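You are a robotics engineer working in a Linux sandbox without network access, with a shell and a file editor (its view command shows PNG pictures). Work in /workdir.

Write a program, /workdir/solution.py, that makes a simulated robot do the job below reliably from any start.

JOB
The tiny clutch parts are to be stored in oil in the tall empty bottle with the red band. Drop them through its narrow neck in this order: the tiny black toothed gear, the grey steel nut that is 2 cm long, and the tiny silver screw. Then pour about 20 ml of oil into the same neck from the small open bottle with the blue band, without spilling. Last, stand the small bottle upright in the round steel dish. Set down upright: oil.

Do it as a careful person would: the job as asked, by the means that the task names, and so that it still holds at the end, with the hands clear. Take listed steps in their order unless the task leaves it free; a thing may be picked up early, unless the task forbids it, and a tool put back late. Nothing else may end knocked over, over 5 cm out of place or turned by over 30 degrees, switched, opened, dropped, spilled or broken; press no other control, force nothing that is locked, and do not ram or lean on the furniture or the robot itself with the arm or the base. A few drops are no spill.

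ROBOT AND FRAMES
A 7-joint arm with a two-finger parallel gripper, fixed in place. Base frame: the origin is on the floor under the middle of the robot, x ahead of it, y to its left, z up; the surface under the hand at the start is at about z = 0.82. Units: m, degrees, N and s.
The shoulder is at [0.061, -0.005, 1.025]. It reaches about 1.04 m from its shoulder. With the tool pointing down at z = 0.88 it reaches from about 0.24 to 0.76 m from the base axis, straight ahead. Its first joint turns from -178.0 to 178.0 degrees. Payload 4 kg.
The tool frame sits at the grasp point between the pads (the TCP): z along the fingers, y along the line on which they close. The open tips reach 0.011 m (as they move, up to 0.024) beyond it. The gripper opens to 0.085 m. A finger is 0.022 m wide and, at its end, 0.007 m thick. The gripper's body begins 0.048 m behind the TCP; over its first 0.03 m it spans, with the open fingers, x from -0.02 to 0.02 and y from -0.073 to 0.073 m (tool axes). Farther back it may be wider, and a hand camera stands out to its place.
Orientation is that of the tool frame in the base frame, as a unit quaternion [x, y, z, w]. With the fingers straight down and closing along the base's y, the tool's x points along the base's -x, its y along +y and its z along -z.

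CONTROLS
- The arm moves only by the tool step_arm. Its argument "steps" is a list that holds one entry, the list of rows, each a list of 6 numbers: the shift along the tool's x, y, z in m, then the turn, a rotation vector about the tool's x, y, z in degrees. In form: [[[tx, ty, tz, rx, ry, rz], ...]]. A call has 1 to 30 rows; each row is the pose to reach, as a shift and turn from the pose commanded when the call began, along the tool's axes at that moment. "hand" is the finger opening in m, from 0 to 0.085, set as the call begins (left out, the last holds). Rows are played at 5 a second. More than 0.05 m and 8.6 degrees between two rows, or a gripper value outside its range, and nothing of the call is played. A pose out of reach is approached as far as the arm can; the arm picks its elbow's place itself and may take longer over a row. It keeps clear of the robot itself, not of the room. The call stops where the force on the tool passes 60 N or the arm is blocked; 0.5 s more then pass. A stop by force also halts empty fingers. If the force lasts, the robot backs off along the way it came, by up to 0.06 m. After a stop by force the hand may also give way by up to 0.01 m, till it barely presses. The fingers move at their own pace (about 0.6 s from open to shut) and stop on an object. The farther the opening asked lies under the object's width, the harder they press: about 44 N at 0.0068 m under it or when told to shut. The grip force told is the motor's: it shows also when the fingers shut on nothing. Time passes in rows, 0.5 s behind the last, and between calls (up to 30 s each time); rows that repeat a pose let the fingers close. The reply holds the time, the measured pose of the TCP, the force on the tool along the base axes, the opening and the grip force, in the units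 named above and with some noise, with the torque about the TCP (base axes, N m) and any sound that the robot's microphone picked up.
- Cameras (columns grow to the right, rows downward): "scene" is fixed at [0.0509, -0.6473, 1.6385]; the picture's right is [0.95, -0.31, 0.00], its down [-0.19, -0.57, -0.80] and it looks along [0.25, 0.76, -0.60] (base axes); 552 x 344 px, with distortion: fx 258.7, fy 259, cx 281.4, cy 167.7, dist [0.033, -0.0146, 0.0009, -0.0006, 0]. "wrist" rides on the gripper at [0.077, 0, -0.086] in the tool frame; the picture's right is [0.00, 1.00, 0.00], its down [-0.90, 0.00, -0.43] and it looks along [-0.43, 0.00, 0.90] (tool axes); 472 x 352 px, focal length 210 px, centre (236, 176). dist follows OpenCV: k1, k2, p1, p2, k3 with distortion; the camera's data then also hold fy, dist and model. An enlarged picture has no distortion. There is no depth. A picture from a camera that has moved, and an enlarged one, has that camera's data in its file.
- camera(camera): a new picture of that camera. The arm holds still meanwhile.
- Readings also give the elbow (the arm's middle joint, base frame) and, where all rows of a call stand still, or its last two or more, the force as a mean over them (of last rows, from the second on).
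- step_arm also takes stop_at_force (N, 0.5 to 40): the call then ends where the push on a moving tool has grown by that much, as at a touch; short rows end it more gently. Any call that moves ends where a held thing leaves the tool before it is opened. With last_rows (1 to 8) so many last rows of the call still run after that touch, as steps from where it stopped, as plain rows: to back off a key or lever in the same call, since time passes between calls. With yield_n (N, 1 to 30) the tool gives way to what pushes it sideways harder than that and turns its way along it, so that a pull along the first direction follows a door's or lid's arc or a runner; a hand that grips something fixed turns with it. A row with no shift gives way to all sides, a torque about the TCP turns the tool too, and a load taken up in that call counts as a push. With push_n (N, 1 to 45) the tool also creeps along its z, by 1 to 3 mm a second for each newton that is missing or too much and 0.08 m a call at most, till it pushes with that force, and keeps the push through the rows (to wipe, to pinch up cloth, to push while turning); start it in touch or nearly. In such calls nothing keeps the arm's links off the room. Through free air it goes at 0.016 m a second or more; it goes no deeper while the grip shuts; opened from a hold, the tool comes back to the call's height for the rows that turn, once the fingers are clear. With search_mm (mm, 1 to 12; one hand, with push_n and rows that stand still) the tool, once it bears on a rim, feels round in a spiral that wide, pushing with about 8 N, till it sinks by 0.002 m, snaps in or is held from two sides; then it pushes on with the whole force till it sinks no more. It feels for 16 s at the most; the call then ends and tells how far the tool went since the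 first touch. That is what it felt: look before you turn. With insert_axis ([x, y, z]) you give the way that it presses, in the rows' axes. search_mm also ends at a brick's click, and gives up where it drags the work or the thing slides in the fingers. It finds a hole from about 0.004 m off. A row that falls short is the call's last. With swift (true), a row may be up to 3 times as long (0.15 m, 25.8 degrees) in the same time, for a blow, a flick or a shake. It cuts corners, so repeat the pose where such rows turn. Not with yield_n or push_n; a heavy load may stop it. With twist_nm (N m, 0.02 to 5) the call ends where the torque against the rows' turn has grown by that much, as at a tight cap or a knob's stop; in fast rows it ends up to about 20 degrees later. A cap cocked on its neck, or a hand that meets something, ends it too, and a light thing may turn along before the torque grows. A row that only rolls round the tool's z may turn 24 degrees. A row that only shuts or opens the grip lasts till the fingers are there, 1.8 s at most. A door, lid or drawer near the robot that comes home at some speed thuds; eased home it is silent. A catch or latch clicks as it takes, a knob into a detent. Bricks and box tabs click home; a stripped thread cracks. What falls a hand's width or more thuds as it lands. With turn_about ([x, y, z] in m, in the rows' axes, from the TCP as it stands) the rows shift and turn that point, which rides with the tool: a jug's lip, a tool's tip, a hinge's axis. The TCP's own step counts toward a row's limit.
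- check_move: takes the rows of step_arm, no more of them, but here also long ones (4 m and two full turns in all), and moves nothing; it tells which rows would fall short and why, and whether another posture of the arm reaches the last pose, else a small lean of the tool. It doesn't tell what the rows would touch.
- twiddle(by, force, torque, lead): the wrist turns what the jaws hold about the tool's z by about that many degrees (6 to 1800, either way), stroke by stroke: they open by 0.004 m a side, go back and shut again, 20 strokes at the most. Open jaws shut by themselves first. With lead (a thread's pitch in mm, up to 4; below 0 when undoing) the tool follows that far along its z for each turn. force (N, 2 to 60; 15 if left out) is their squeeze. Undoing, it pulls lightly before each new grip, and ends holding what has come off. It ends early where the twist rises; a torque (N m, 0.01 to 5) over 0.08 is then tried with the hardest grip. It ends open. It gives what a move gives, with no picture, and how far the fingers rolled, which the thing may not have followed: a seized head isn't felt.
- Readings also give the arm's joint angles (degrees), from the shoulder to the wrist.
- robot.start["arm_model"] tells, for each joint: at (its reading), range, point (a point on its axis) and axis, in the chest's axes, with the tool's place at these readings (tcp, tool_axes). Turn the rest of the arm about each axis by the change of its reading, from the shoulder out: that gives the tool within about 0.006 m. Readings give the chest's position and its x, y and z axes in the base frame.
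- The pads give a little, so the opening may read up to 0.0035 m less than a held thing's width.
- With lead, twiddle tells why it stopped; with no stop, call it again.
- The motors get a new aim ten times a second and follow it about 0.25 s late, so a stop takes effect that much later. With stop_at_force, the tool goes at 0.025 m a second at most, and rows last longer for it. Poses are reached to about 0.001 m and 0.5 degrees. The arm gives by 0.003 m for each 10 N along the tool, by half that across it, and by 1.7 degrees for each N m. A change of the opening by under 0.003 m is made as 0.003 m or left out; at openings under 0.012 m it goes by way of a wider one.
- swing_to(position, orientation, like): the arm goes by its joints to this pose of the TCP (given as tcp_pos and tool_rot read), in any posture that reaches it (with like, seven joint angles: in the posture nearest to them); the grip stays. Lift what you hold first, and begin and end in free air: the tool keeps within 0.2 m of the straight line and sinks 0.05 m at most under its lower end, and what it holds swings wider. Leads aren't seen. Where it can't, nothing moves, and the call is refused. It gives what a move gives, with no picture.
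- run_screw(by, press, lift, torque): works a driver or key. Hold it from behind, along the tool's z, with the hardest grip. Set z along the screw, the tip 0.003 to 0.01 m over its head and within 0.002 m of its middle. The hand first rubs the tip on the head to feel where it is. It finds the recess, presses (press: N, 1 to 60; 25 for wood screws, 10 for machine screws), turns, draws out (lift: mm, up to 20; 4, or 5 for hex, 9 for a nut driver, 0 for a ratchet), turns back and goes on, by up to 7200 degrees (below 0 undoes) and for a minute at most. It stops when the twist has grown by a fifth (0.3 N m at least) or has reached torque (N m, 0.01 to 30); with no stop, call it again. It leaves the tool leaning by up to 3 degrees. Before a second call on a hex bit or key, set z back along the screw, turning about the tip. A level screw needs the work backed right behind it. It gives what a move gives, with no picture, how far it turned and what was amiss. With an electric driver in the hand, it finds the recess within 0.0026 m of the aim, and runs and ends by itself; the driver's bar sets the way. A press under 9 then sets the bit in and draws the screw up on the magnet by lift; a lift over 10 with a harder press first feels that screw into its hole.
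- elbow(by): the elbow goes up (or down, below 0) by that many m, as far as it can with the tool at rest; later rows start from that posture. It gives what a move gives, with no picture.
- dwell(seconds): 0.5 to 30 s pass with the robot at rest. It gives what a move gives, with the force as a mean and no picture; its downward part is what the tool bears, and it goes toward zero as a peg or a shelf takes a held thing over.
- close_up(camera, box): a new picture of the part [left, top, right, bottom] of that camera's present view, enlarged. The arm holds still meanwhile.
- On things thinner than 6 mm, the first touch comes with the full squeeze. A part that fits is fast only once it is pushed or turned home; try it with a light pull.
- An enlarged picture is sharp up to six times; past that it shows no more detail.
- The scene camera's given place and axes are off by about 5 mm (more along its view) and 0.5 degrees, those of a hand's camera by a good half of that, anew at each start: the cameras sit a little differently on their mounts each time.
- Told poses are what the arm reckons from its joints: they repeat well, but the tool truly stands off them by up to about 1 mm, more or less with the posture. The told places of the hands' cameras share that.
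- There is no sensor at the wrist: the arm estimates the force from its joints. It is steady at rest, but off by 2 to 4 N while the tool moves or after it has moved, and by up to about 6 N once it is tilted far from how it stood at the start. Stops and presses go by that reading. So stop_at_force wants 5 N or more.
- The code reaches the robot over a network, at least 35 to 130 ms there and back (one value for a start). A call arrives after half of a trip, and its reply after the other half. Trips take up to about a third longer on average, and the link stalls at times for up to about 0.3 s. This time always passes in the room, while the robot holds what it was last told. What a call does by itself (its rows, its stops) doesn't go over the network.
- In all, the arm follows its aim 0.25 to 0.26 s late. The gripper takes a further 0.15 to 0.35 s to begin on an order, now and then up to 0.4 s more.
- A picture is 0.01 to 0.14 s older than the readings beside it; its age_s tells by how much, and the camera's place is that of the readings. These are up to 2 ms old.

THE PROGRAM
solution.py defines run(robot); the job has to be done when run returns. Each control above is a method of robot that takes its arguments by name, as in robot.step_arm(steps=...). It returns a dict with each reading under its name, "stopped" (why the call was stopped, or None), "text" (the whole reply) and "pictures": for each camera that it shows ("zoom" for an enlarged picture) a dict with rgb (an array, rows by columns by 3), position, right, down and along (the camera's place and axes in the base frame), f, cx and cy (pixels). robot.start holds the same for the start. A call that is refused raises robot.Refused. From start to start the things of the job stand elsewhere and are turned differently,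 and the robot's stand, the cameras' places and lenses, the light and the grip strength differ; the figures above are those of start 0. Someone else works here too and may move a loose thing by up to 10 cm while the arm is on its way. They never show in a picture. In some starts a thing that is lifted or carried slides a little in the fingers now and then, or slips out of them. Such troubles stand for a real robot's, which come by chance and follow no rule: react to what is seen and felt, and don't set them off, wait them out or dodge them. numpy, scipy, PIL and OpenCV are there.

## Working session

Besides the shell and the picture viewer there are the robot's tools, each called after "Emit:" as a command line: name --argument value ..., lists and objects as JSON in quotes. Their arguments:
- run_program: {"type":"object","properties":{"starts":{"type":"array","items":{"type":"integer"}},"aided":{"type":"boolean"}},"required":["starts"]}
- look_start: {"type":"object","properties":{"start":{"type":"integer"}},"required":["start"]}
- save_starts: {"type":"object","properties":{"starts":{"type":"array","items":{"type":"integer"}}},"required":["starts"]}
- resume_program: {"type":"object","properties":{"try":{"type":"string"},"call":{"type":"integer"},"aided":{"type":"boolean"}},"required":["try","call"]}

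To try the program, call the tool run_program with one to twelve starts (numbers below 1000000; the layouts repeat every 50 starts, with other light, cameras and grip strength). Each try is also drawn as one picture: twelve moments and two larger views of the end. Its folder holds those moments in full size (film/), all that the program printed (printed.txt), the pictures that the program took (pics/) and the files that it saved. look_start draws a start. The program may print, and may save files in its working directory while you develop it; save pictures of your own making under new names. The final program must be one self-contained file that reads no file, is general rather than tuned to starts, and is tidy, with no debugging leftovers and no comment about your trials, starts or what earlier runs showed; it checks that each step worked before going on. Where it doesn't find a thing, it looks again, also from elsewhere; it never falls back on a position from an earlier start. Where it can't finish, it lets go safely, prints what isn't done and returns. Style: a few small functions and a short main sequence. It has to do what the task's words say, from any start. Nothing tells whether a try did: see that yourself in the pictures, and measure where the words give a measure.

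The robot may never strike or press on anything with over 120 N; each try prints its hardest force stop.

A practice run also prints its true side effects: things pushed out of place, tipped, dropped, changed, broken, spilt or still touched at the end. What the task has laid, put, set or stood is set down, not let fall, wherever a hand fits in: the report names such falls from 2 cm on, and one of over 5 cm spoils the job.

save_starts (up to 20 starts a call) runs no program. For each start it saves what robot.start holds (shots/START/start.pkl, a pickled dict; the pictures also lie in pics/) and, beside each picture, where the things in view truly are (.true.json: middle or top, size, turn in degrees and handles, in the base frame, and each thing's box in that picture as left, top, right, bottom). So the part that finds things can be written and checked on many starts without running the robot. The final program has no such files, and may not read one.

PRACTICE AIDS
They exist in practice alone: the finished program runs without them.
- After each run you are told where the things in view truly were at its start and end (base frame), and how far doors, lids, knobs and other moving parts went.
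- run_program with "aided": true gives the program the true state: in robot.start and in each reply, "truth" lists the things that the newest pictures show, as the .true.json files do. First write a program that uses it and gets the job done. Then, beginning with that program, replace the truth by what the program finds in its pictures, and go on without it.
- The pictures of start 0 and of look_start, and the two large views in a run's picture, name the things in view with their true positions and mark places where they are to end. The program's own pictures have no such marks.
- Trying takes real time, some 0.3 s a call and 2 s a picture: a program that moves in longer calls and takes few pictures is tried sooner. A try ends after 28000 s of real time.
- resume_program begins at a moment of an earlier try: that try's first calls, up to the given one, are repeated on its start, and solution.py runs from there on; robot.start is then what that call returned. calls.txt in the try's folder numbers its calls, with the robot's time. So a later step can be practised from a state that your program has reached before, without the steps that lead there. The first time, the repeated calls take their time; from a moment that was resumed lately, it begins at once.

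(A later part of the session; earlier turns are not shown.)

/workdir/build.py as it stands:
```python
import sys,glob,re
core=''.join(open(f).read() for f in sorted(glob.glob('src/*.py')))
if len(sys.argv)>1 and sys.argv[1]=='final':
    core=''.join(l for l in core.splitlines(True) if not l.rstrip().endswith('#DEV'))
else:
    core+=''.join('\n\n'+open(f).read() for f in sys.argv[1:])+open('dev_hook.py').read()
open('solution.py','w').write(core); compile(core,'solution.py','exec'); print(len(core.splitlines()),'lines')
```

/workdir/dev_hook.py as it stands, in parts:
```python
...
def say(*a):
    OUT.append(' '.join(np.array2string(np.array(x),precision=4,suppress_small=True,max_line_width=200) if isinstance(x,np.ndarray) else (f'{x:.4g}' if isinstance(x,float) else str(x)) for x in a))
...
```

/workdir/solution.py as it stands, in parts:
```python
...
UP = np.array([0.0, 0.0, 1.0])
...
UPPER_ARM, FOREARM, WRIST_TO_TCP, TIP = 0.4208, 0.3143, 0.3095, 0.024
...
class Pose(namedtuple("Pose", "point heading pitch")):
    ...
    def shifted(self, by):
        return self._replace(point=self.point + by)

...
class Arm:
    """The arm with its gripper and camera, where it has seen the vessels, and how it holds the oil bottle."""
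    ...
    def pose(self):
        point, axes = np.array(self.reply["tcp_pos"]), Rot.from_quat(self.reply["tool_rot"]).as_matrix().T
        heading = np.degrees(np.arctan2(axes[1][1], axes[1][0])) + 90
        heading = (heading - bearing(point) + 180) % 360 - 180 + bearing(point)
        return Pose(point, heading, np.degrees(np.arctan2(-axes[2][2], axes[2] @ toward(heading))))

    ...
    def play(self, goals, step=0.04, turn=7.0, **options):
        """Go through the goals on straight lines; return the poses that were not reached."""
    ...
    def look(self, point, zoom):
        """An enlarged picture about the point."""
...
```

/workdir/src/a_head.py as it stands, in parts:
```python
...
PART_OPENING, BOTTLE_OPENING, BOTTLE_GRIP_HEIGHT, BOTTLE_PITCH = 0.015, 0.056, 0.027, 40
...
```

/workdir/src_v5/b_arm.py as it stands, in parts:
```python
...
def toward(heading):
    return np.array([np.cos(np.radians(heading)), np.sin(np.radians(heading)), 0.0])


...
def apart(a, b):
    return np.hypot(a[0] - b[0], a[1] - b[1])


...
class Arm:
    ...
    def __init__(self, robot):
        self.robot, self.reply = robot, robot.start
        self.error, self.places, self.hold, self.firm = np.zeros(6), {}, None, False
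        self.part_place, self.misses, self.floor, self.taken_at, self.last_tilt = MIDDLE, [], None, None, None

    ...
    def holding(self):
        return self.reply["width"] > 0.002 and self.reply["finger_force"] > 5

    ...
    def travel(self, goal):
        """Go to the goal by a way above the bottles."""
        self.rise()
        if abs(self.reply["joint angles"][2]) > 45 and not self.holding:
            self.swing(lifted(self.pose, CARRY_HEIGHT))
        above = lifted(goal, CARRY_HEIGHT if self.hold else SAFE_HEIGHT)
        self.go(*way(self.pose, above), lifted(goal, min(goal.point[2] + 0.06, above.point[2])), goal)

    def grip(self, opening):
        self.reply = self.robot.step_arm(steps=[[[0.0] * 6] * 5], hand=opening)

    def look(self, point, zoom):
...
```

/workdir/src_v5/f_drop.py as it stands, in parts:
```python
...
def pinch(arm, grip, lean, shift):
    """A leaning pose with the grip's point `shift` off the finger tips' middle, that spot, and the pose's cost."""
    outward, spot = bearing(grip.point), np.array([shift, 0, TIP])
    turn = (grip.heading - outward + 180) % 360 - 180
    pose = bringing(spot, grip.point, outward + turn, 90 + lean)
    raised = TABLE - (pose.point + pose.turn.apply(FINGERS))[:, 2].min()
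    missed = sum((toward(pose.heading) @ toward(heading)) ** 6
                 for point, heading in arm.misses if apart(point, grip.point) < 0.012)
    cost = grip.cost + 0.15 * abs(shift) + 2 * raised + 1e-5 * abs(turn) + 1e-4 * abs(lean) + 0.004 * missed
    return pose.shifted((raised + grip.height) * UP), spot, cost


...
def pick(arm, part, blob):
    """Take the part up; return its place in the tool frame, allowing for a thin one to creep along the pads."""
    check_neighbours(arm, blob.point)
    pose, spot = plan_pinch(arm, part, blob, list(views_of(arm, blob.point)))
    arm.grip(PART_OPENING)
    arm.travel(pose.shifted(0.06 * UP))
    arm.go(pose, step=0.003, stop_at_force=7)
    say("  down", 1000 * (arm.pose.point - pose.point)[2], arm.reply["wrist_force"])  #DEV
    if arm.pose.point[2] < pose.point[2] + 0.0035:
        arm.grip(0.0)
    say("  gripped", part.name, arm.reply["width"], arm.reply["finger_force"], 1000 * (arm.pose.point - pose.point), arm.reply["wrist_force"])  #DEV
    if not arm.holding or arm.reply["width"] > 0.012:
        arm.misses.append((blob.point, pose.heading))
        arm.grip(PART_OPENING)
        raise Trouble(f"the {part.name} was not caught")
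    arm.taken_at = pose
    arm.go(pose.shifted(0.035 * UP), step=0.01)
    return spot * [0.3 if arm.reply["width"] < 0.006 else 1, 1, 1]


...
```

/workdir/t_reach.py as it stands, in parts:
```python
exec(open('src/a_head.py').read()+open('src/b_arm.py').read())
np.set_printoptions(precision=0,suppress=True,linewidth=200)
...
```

View /workdir/m.png

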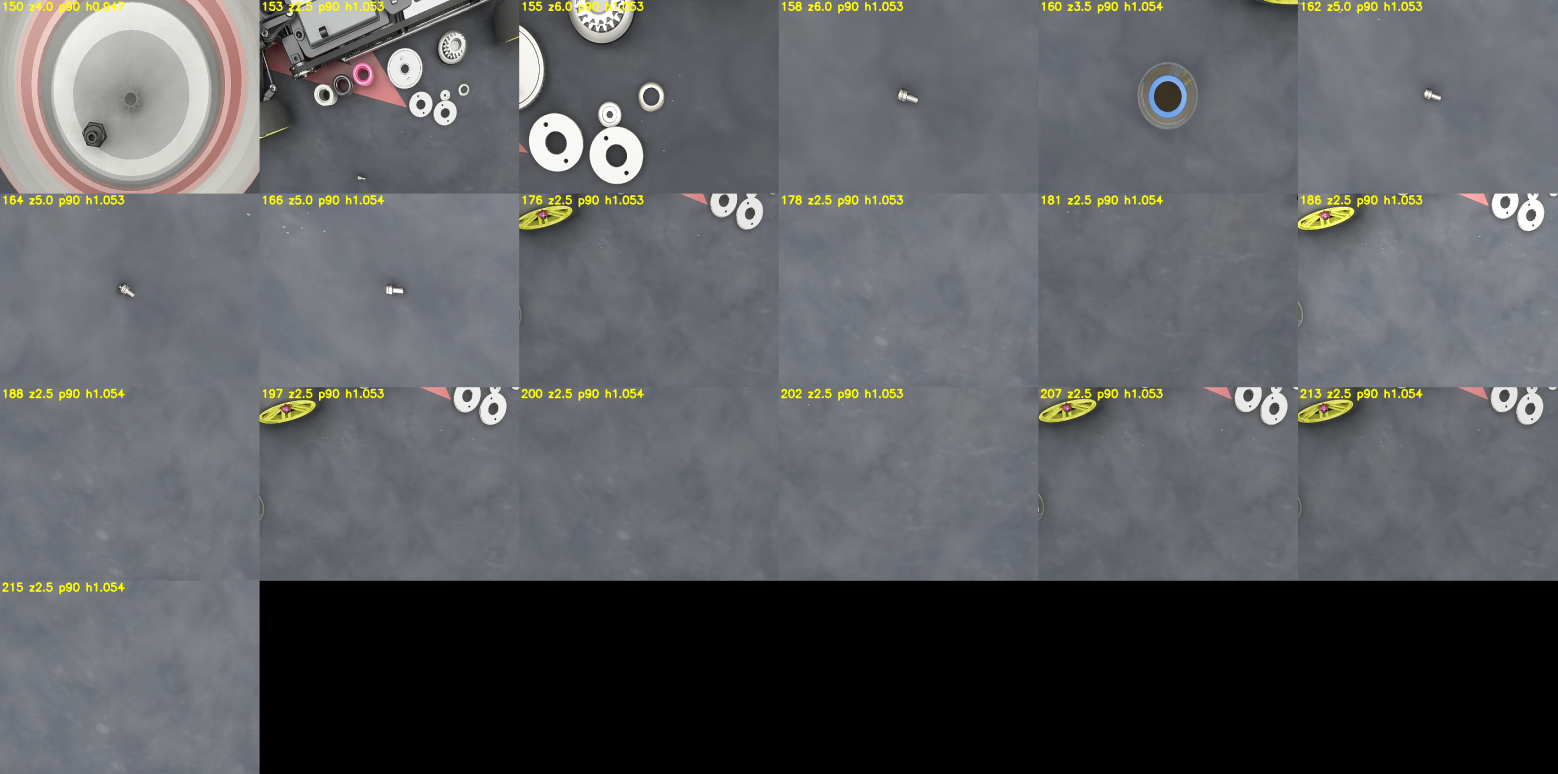

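View /workdir/runs/054_start302/film.png

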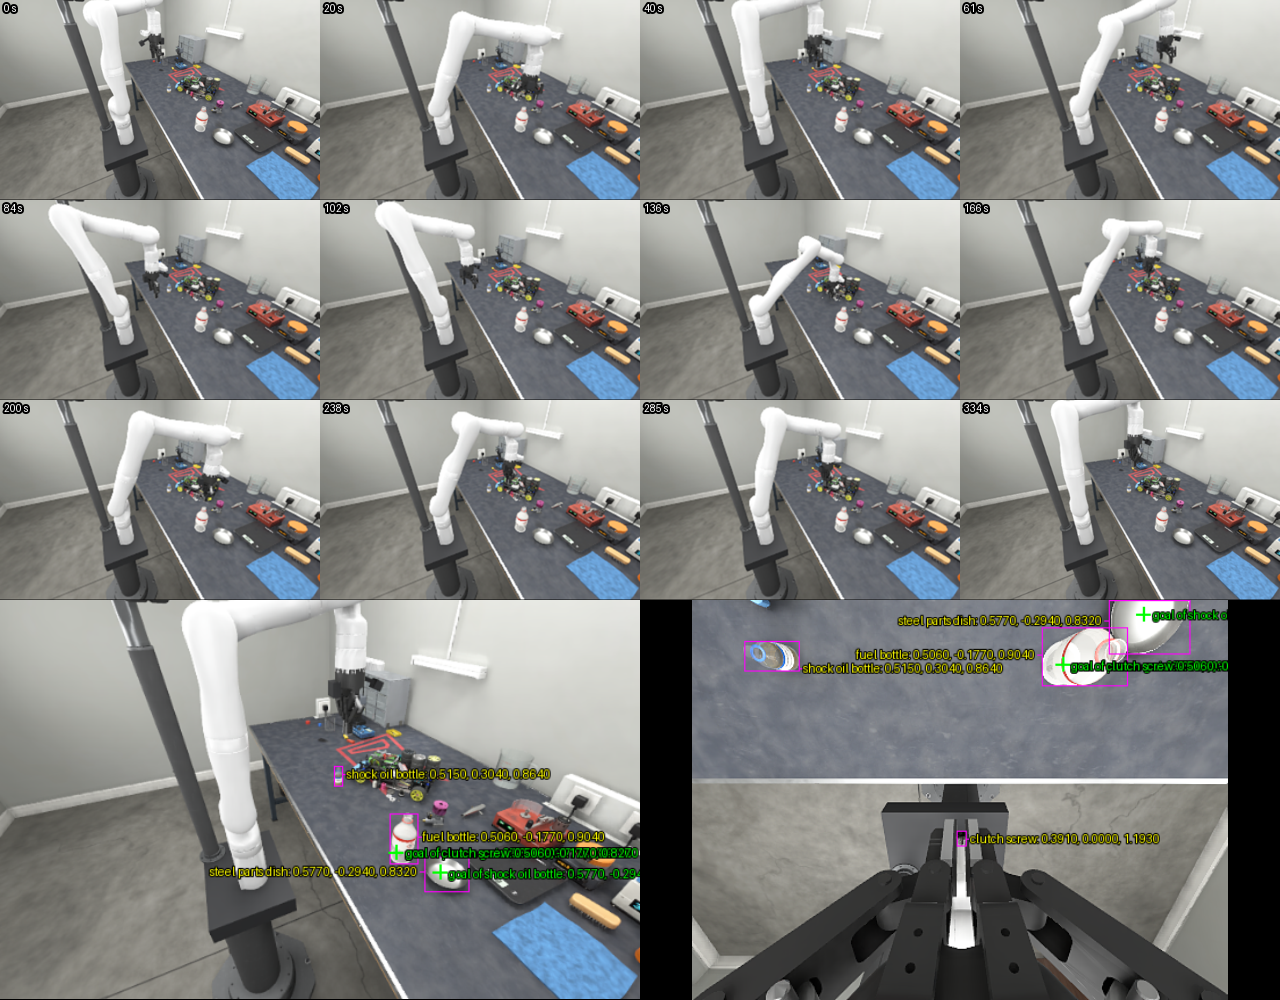

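```bash
cd /workdir && cp solution.py sol_final_v6.py && cp -r src src_v6 && cat > dev_read.py <<'E'
def dev_main(robot):
    arm = Arm(robot)
    say('start', arm.reply['width'], arm.reply['finger_force'], arm.pose.point)
    for k in range(14):
        arm.play([arm.pose.shifted((0.012 if k < 7 else 0.0) * UP)], step=0.01)
        say(k, arm.reply['width'], arm.reply['finger_force'], arm.reply['stopped'])
    say(arm.reply['text'])
    arm.look(arm.pose.point - TIP * UP, 6)
E
python build.py dev_read.py; grep -h "gripped screw" runs/04[6-8]*/log.txt runs/05[0-2]*/log.txt | awk '{print $3, $4}' | sort -n | tr '\n' ';'; echo; grep -h " drop " runs/04[6-8]*/log.txt runs/05[0-2]*/log.txt | grep screw | awk '{print $2}' | sort -n | tr '\n' ' '
```

```text
1085 lines
0 11.6;0 12.8;0 13;0 13.2;0 13.3;0 13.4;0 13.4;0 13.4;0 13.7;0 13.9;0 13.9;0 14.3;0 17.1;0 17.3;0 17.3;0 17.4;0 18;0 18.2;0 18.6;0 18.6;0 18.8;0 18.8;0 18.8;0 19;0 19.3;0 19.4;0 19.5;0 20.2;0 23.6;0 23.7;0 23.9;0 24.3;0 27.5;0 27.6;0 30.2;0 30.6;0 30.7;0 31;0 32.2;0 32.4;0 32.5;0 32.6;0 32.6;0 32.8;0 32.8;0 33;0 33;0 33.1;0 33.1;0 33.3;0 33.4;0 33.4;0 34.3;0 35.5;0.0032 17.6;0.0043 40.4;0.0047 18;0.0047 21.5;0.0047 25.8;0.0047 26.2;0.0047 26.4;0.0047 31;0.0047 31.1;0.0047 33.8;0.0047 34;0.0047 35.5;0.0047 37.7;0.0047 38.1;0.0047 38.4;0.0047 4.9;0.0047 40.9;0.0047 40.9;0.0047 40.9;0.0047 6;0.0048 16.9;0.0048 20.4;0.0048 20.4;0.0048 21.6;0.0048 21.7;0.0048 24.7;0.0048 25;0.0048 25.1;0.0048 26.1;0.0048 26.2;0.0048 28.4;0.0048 29.9;0.0048 31.3;0.0048 32.1;0.0048 33.9;0.0048 35.1;0.0048 35.7;0.0048 36.3;0.0048 36.8;0.0048 36.9;0.0048 37;0.0048 37.2;0.0048 37.5;0.0048 5.6;0.0048 5.9;0.0048 6.2;0.0049 19.9;0.0049 20.9;0.0049 22.3;0.0049 28.1;0.0049 29.2;0.0049 35.2;0.0049 35.7;0.005 34.6;0.005 36.3;0.0052 31.3;0.0052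 31.6;0.0052 31.8;0.0052 31.9;0.0052 41.5;0.0053 19.9;0.0054 31;0.0054 31.3;0.0055 23.9;0.0055 25.3;0.0055 35.8;0.0055 37.9;0.0055 38.1;0.0055 40.7;0.0056 19.5;0.0056 20.4;0.0056 20.6;0.0056 24;0.0056 25.6;0.0056 26.6;0.0056 3.4;0.0056 32.5;0.0056 33;0.0056 33.1;0.0056 33.5;0.0056 34.7;0.0056 35.3;0.0056 35.5;0.0056 39.2;0.0057 20.6;0.0057 21.1;0.0057 21.2;0.0057 29.3;0.0057 31.3;0.0057 31.5;0.0058 33.7;0.0058 35.3;
drop drop drop drop drop drop drop drop drop drop drop drop drop drop drop drop drop drop drop drop drop drop drop drop drop drop drop drop drop drop drop drop drop drop drop drop drop drop drop drop drop drop drop drop drop drop drop 0.0032 0.0043 0.0044 0.0047 0.0047 0.0047 0.0047 0.0047 0.0047 0.0047 0.0047 0.0047 0.0048 0.0048 0.0048 0.0048 0.0048 0.0048 0.0048 0.0048 0.0048 0.0048 0.0048 0.0048 0.0048 0.0048 0.0048 0.0048 0.0048 0.0048 0.0048 0.0048 0.0048 0.0048 0.0049 0.0049 0.0049 0.0049 0.0049 0.0049 0.0049 0.005 0.0052 0.0055 0.0055 0.0055 0.0056 0.0056 0.0056 0.0056 0.0056 0.0056 0.0057 0.0057 
```

Emit:
resume_program --try "054_start302" --call 144

```text
start 302: the program ran to its end; ended at 271 s after 15 calls; force stops 0; side effects: clutch screw is still touched; picture: runs/055_start302/film.png
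truly, at the start (base frame, m): fuel bottle middle [0.506, -0.175, 0.904], turned 87.0 degrees; shock oil bottle middle [0.515, 0.304, 0.864], turned 9.0 degrees; steel parts dish middle [0.577, -0.294, 0.832], turned -14.0 degrees
truly, at the end (base frame, m): fuel bottle middle [0.506, -0.177, 0.904], turned 87.0 degrees; clutch screw middle [0.58, 0.164, 0.939], turned -90.0 degrees; shock oil bottle middle [0.515, 0.304, 0.864], turned 9.0 degrees; steel parts dish middle [0.577, -0.294, 0.832], turned -14.0 degrees; wheel nut middle [0.608, 0.268, 0.85], turned -57.0 degrees; exhaust coupler middle [0.655, 0.215, 0.833], turned -90.0 degrees; front foam wheel middle [0.616, 0.273, 0.85], turned -57.0 degrees; exhaust coupler middle [0.668, 0.2, 0.833], turned -90.0 degrees; front left steering knuckle middle [0.624, 0.278, 0.85], turned to -0.0 degrees (shut -18.0, open 18.0); exhaust coupler middle [0.681, 0.183, 0.833], turned -90.0 degrees; front belt pulley middle [0.671, 0.237, 0.842], turned to 1.4 degrees (shut 0.0, open 360.0); clutch shoe middle [0.669, 0.122, 0.822], turned -54.0 degrees; front left tie rod middle [0.67, 0.268, 0.849], turned to 0.0 degrees (shut -20.0, open 20.0); battery box lid middle [0.718, 0.21, 0.86], turned -57.0 degrees; clutch shoe middle [0.667, 0.096, 0.822], turned -51.0 degrees; flywheel middle [0.695, 0.146, 0.826], turned -54.0 degrees
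truly, parts that move: bench scale tare button slides from 0 (shut) to 2 (open) mm: -0 at the start, -0 to -0 on the way, -0 at the end; rear left suspension arm turns from 0 (shut) to 4 (open) degrees: -0 at the start, -0 to -0 on the way, -0 at the end; rear belt pulley turns from 0 (shut) to 360 (open) degrees: 1.9 at the start, 1.9 to 1.9 on the way, 1.9 at the end; tank lid turns from 0 (shut) to 85 (open) degrees: -0 at the start, -0 to -0 on the way, -0 at the end; front left suspension arm turns from 0 (shut) to 4 (open) degrees: -0 at the start, -0 to -0 on the way, -0 at the end; front belt pulley turns from 0 (shut) to 360 (open) degrees: 1.4 at the start, 1.4 to 1.4 on the way, 1.4 at the end; front right suspension arm turns from 0 (shut) to 4 (open) degrees: -0 at the start, -0 to -0 on the way, -0 at the end; front left steering knuckle turns from -18 (shut) to 18 (open) degrees: -0 at the start, -0 to -0 on the way, -0 at the end
```

```bash
cd /workdir && cat runs/055_start302/log.txt | cut -c1-400; grep -l -E "gripped screw 0.00[0-9]* [0-9]\.[0-9] " runs/0[45]*/log.txt | while read f; do echo $f; grep -A6 -E "gripped screw 0.00[0-9]* [0-9]\.[0-9] " $f | cut -c1-150; done | head -120
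```

```text
start 0.0049 5.1 [0.5807 0.1665 0.8769]
0 0.0049 4.6 None
1 0.0049 4.7 None
2 0.0049 5.7 None
3 0.0049 5.1 None
4 0.0049 5 None
5 0.0049 4.8 None
6 0.0049 5.3 None
7 0.0049 5 None
8 0.0049 4.8 None
9 0.0049 4.6 None
10 0.0049 5 None
11 0.0049 5.1 None
12 0.0049 4.8 None
13 0.0049 5.2 None
clock: 270.7
tcp_pos: [0.5801, 0.1663, 0.9607]
tool_rot: [0.709, 0.705, -0.001, -0.002]
wrist_force: [-0.3, 0.7, 0.4]
ft_torque: [-0.13, -0.02, -0.07]
width: 0.0049
finger_force: 5.2
joint angles: [-2.7, 41.9, -40.4, 70.6, 26.3, 76.6, 53.5]
elbow: [0.337, -0.02, 1.3411]
joints allow a turn about the tool's z of: [280.0, -140.0]
chest position: [0.0001, 0.0001, 1.0249]
chest axes: [[1.0, 0.0, 0.0], [0.0, 1.0, 0.0], [0.0, 0.0, 1.0]]
end 15 270.7
runs/044_start137/log.txt
  gripped screw 0.0057 4.2 [0.6406 0.3679 0.9   ] [0.3, 0.8, 1.9]
  trouble the screw was not caught
  blob screw [0.6302 0.1176] 8.8 5.6 [1.84 0.04 1.03] True clutch screw 1.6
  sight tall bottle 1 [1.0062] 90 [-0.1  0.3] 0.6
  open share 1 0.008509
  pinch 91.52 90 0 0.008277 0.07716
  down 1.3 [-0.8, -1.1, 1.1]
runs/046_start169/log.txt
  gripped screw 0.0048 6.2 [ 0.3065 -0.2999  0.7   ] [1.6, -0.2, 2.8]
  sight tall bottle 1 [0.9129] 86 [-0.1  0.6] 0.7
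  drop 0.0048 clutch screw off neck [-2.  1. 94.]
  heard 225 thud
  sight tall bottle 1 [1.0064] 90 [0.2 0.4] 0.4
  floor 0.15
STEP pour the oil 402.8
runs/047_start172/log.txt
  gripped screw 0.0056 3.4 [0.1303 0.449  0.9   ] [0.2, -0.2, 4.1]
  trouble the screw was not caught
  blob screw [0.5802 0.1167] 8.6 5.6 [1.77 0.02 1.02] True clutch screw 0.7
  sight tall bottle 1 [1.0064] 90 [-0.1 -0.7] -0.2
  open share 1 0.008759
  pinch 91.05 90 0 0.0084 0.06235
  STOP 146 play<pick<bring_over_neck<store_part stopped in row 21: the force on the tool changed by as much as was ask [0.5804, 0.1164, 0.8443]
runs/047_start173/log.txt
  gripped screw 0.0047 4.9 [0.3953 0.4965 0.8   ] [-0.2, -1.9, 3.8]
  trouble the screw was not caught
  blob screw [0.5065 0.0613] 8.9 5.9 [1.39 0.06 1.07] True clutch screw 0.6
  sight tall bottle 1 [1.0065] 90 [-0.1 -0.1] 0.8
  sight oil bottle 1 [1.0079] 90 [ 0.4 -0.2] 3.5
  open share 1 0.008336
  pinch -82.08 90 0 0.0078 0.0958
runs/052_start262/log.txt
  gripped screw 0.0048 5.9 [ 0.2962 -0.2823  0.9   ] [-2.5, -0.4, 2.5]
  sight tall bottle 1 [0.8982] 86 [0.4 0.1] 0.3
  drop 0.0048 clutch screw off neck [ 0.  0. 91.]
  heard 150 thud
  sight tall bottle 1 [1.0064] 90 [ 0.5 -0.1] -0.1
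  floor 0.15
STEP pour the oil 267.6
runs/052_start290/log.txt
  gripped screw 0.0048 5.6 [0.0613 0.8931 1.2   ] [-1.3, 0.3, 1.9]
  sight tall bottle 1 [0.8965] 85 [0.7 0.8] -0
  drop 0.0048 clutch screw off neck [-2.  1. 93.]
  heard 159 thud
  sight tall bottle 1 [1.0064] 90 [0.8 0.7] 0
  floor 0.1479
STEP pour the oil 276.6
```

Emit:
resume_program --try "054_start335" --call 188

```text
start 335: the program ran to its end; ended at 331 s after 15 calls; force stops 0; side effects: clutch screw is still touched; picture: runs/056_start335/film.png
truly, at the start (base frame, m): fuel bottle middle [0.537, 0.168, 0.904], turned 129.0 degrees; shock oil bottle middle [0.358, 0.393, 0.864], turned 16.0 degrees; steel parts dish middle [0.598, -0.287, 0.832], turned 78.0 degrees
truly, at the end (base frame, m): fuel bottle middle [0.537, 0.168, 0.904], turned 129.0 degrees; clutch screw middle [0.631, 0.168, 1.112], turned -120.0 degrees; shock oil bottle middle [0.358, 0.393, 0.864], turned 16.0 degrees; steel parts dish middle [0.598, -0.287, 0.832], turned 78.0 degrees; front foam wheel middle [0.666, 0.273, 0.85], turned -57.0 degrees; front left steering knuckle middle [0.674, 0.278, 0.85], turned to -0.0 degrees (shut -18.0, open 18.0); battery box lid middle [0.768, 0.21, 0.86], turned -57.0 degrees; front belt pulley middle [0.721, 0.237, 0.842], turned to 1.4 degrees (shut 0.0, open 360.0); exhaust coupler middle [0.705, 0.215, 0.833], turned -90.0 degrees; front left tie rod middle [0.72, 0.268, 0.849], turned to 0.0 degrees (shut -20.0, open 20.0); exhaust coupler middle [0.718, 0.2, 0.833], turned -90.0 degrees; tank lid middle [0.801, 0.245, 0.877], turned to -0.0 degrees (shut 0.0, open 85.0); exhaust coupler middle [0.731, 0.183, 0.833], turned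 -90.0 degrees; front left suspension arm middle [0.702, 0.289, 0.841], turned to -0.0 degrees (shut 0.0, open 4.0); clutch shoe middle [0.719, 0.122, 0.822], turned -54.0 degrees; clutch shoe middle [0.717, 0.096, 0.822], turned -51.0 degrees
truly, parts that move: rear belt pulley turns from 0 (shut) to 360 (open) degrees: 1.9 at the start, 1.9 to 1.9 on the way, 1.9 at the end; rear left suspension arm turns from 0 (shut) to 4 (open) degrees: -0 at the start, -0 to -0 on the way, -0 at the end; front belt pulley turns from 0 (shut) to 360 (open) degrees: 1.4 at the start, 1.4 to 1.4 on the way, 1.4 at the end; front left suspension arm turns from 0 (shut) to 4 (open) degrees: -0 at the start, -0 to -0 on the way, -0 at the end; tank lid turns from 0 (shut) to 85 (open) degrees: -0 at the start, -0 to -0 on the way, -0 at the end; bench scale tare button slides from 0 (shut) to 2 (open) mm: -0 at the start, -0 to -0 on the way, -0 at the end; front right suspension arm turns from 0 (shut) to 4 (open) degrees: -0 at the start, -0 to -0 on the way, -0 at the end; brake lever turns from 0 (shut) to 25 (open) degrees: -0 at the start, -0 to -0 on the way, -0 at the end
```

```bash
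cd /workdir && head -16 runs/056_start335/log.txt | tr '\n' ';'; python - <<'E'
p='src/b_arm.py'; s=open(p).read()
s=s.replace('''        self.error, self.places, self.hold, self.firm = np.zeros(6), {}, None, False
        self.part_place, self.misses, self.floor''','''        self.error, self.places, self.shut, self.hold, self.firm = np.zeros(6), {}, False, None, False
        self.part_place, self.pinches, self.floor''')
s=s.replace('''return self.reply["width"] > 0.002 and self.reply["finger_force"] > 5''','''return self.shut and self.reply["width"] > 0.002''')
s=s.replace('''        self.reply = self.robot.step_arm(steps=[[[0.0] * 6] * 5], hand=opening)
''','''        self.reply, self.shut = self.robot.step_arm(steps=[[[0.0] * 6] * 5], hand=opening), opening == 0
''')
open(p,'w').write(s)
p='src/f_drop.py'; s=open(p).read()
s=s.replace('''    missed = sum((toward(pose.heading) @ toward(heading)) ** 6
                 for point, heading in arm.misses if apart(point, grip.point) < 0.012)''','''    tried = sum((toward(pose.heading) @ toward(heading)) ** 6
                for point, heading in arm.pinches if apart(point, grip.point) < 0.012)''').replace("0.004 * missed","0.004 * tried")
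s=s.replace('''        arm.misses.append((blob.point, pose.heading))
''','')
s=s.replace('''    arm.grip(PART_OPENING)
    arm.travel(pose.shifted(0.06 * UP))
''','''    arm.pinches.append((blob.point, pose.heading))
    arm.grip(PART_OPENING)
    arm.travel(pose.shifted(0.06 * UP))
''')
open(p,'w').write(s)
E
diff -r src_v6 src; grep -n "holding" src/*.py
```

```text
start 0.0048 5 [0.6326 0.1711 1.0498];0 0.0048 4.4 None;1 0.0048 4.9 None;2 0.0048 4.8 None;3 0.0048 5.4 None;4 0.0048 4.7 None;5 0.0048 5.2 None;6 0.0048 5 None;7 0.0048 4.7 None;8 0.0048 5.2 None;9 0.0048 5 None;10 0.0048 4.8 None;11 0.0048 4.9 None;12 0.0048 5.1 None;13 0.0048 4.8 None;clock: 331.0;diff -r src_v6/b_arm.py src/b_arm.py
127,128c127,128
<         self.error, self.places, self.hold, self.firm = np.zeros(6), {}, None, False
<         self.part_place, self.misses, self.floor, self.taken_at, self.last_tilt = MIDDLE, [], None, None, None
---
>         self.error, self.places, self.shut, self.hold, self.firm = np.zeros(6), {}, False, None, False
>         self.part_place, self.pinches, self.floor, self.taken_at, self.last_tilt = MIDDLE, [], None, None, None
143c143
<         return self.reply["width"] > 0.002 and self.reply["finger_force"] > 5
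---
>         return self.shut and self.reply["width"] > 0.002
198c198
<         self.reply = self.robot.step_arm(steps=[[[0.0] * 6] * 5], hand=opening)
---
>         self.reply, self.shut = self.robot.step_arm(steps=[[[0.0] * 6] * 5], hand=opening), opening == 0
diff -r src_v6/f_drop.py src/f_drop.py
21,23c21,23
<     missed = sum((toward(pose.heading) @ toward(heading)) ** 6
<                  for point, heading in arm.misses if apart(point, grip.point) < 0.012)
<     cost = grip.cost + 0.15 * abs(shift) + 2 * raised + 1e-5 * abs(turn) + 1e-4 * abs(lean) + 0.004 * missed
---
>     tried = sum((toward(pose.heading) @ toward(heading)) ** 6
>                 for point, heading in arm.pinches if apart(point, grip.point) < 0.012)
>     cost = grip.cost + 0.15 * abs(shift) + 2 * raised + 1e-5 * abs(turn) + 1e-4 * abs(lean) + 0.004 * tried
56a57
>     arm.pinches.append((blob.point, pose.heading))
65d65
<         arm.misses.append((blob.point, pose.heading))
src/b_arm.py:142:    def holding(self):
src/b_arm.py:153:        if self.holding:
src/b_arm.py:173:            loaded = self.holding
src/b_arm.py:175:            if loaded and not self.holding:
src/b_arm.py:192:        if abs(self.reply["joint angles"][2]) > 45 and not self.holding:
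src/f_drop.py:65:    if not arm.holding or arm.reply["width"] > 0.012:
src/f_drop.py:90:            if not arm.holding:
src/f_drop.py:136:        if arm.holding:
src/g_oil.py:57:    if not (arm.firm and arm.holding):
src/g_oil.py:86:    if arm.holding:
src/g_oil.py:94:    if arm.holding or arm.hold:
src/g_oil.py:179:        if arm.holding:
src/h_main.py:10:            if problem and not (arm.firm and arm.holding):
```

```bash
cd /workdir && python build.py
```

```text
1075 lines
```

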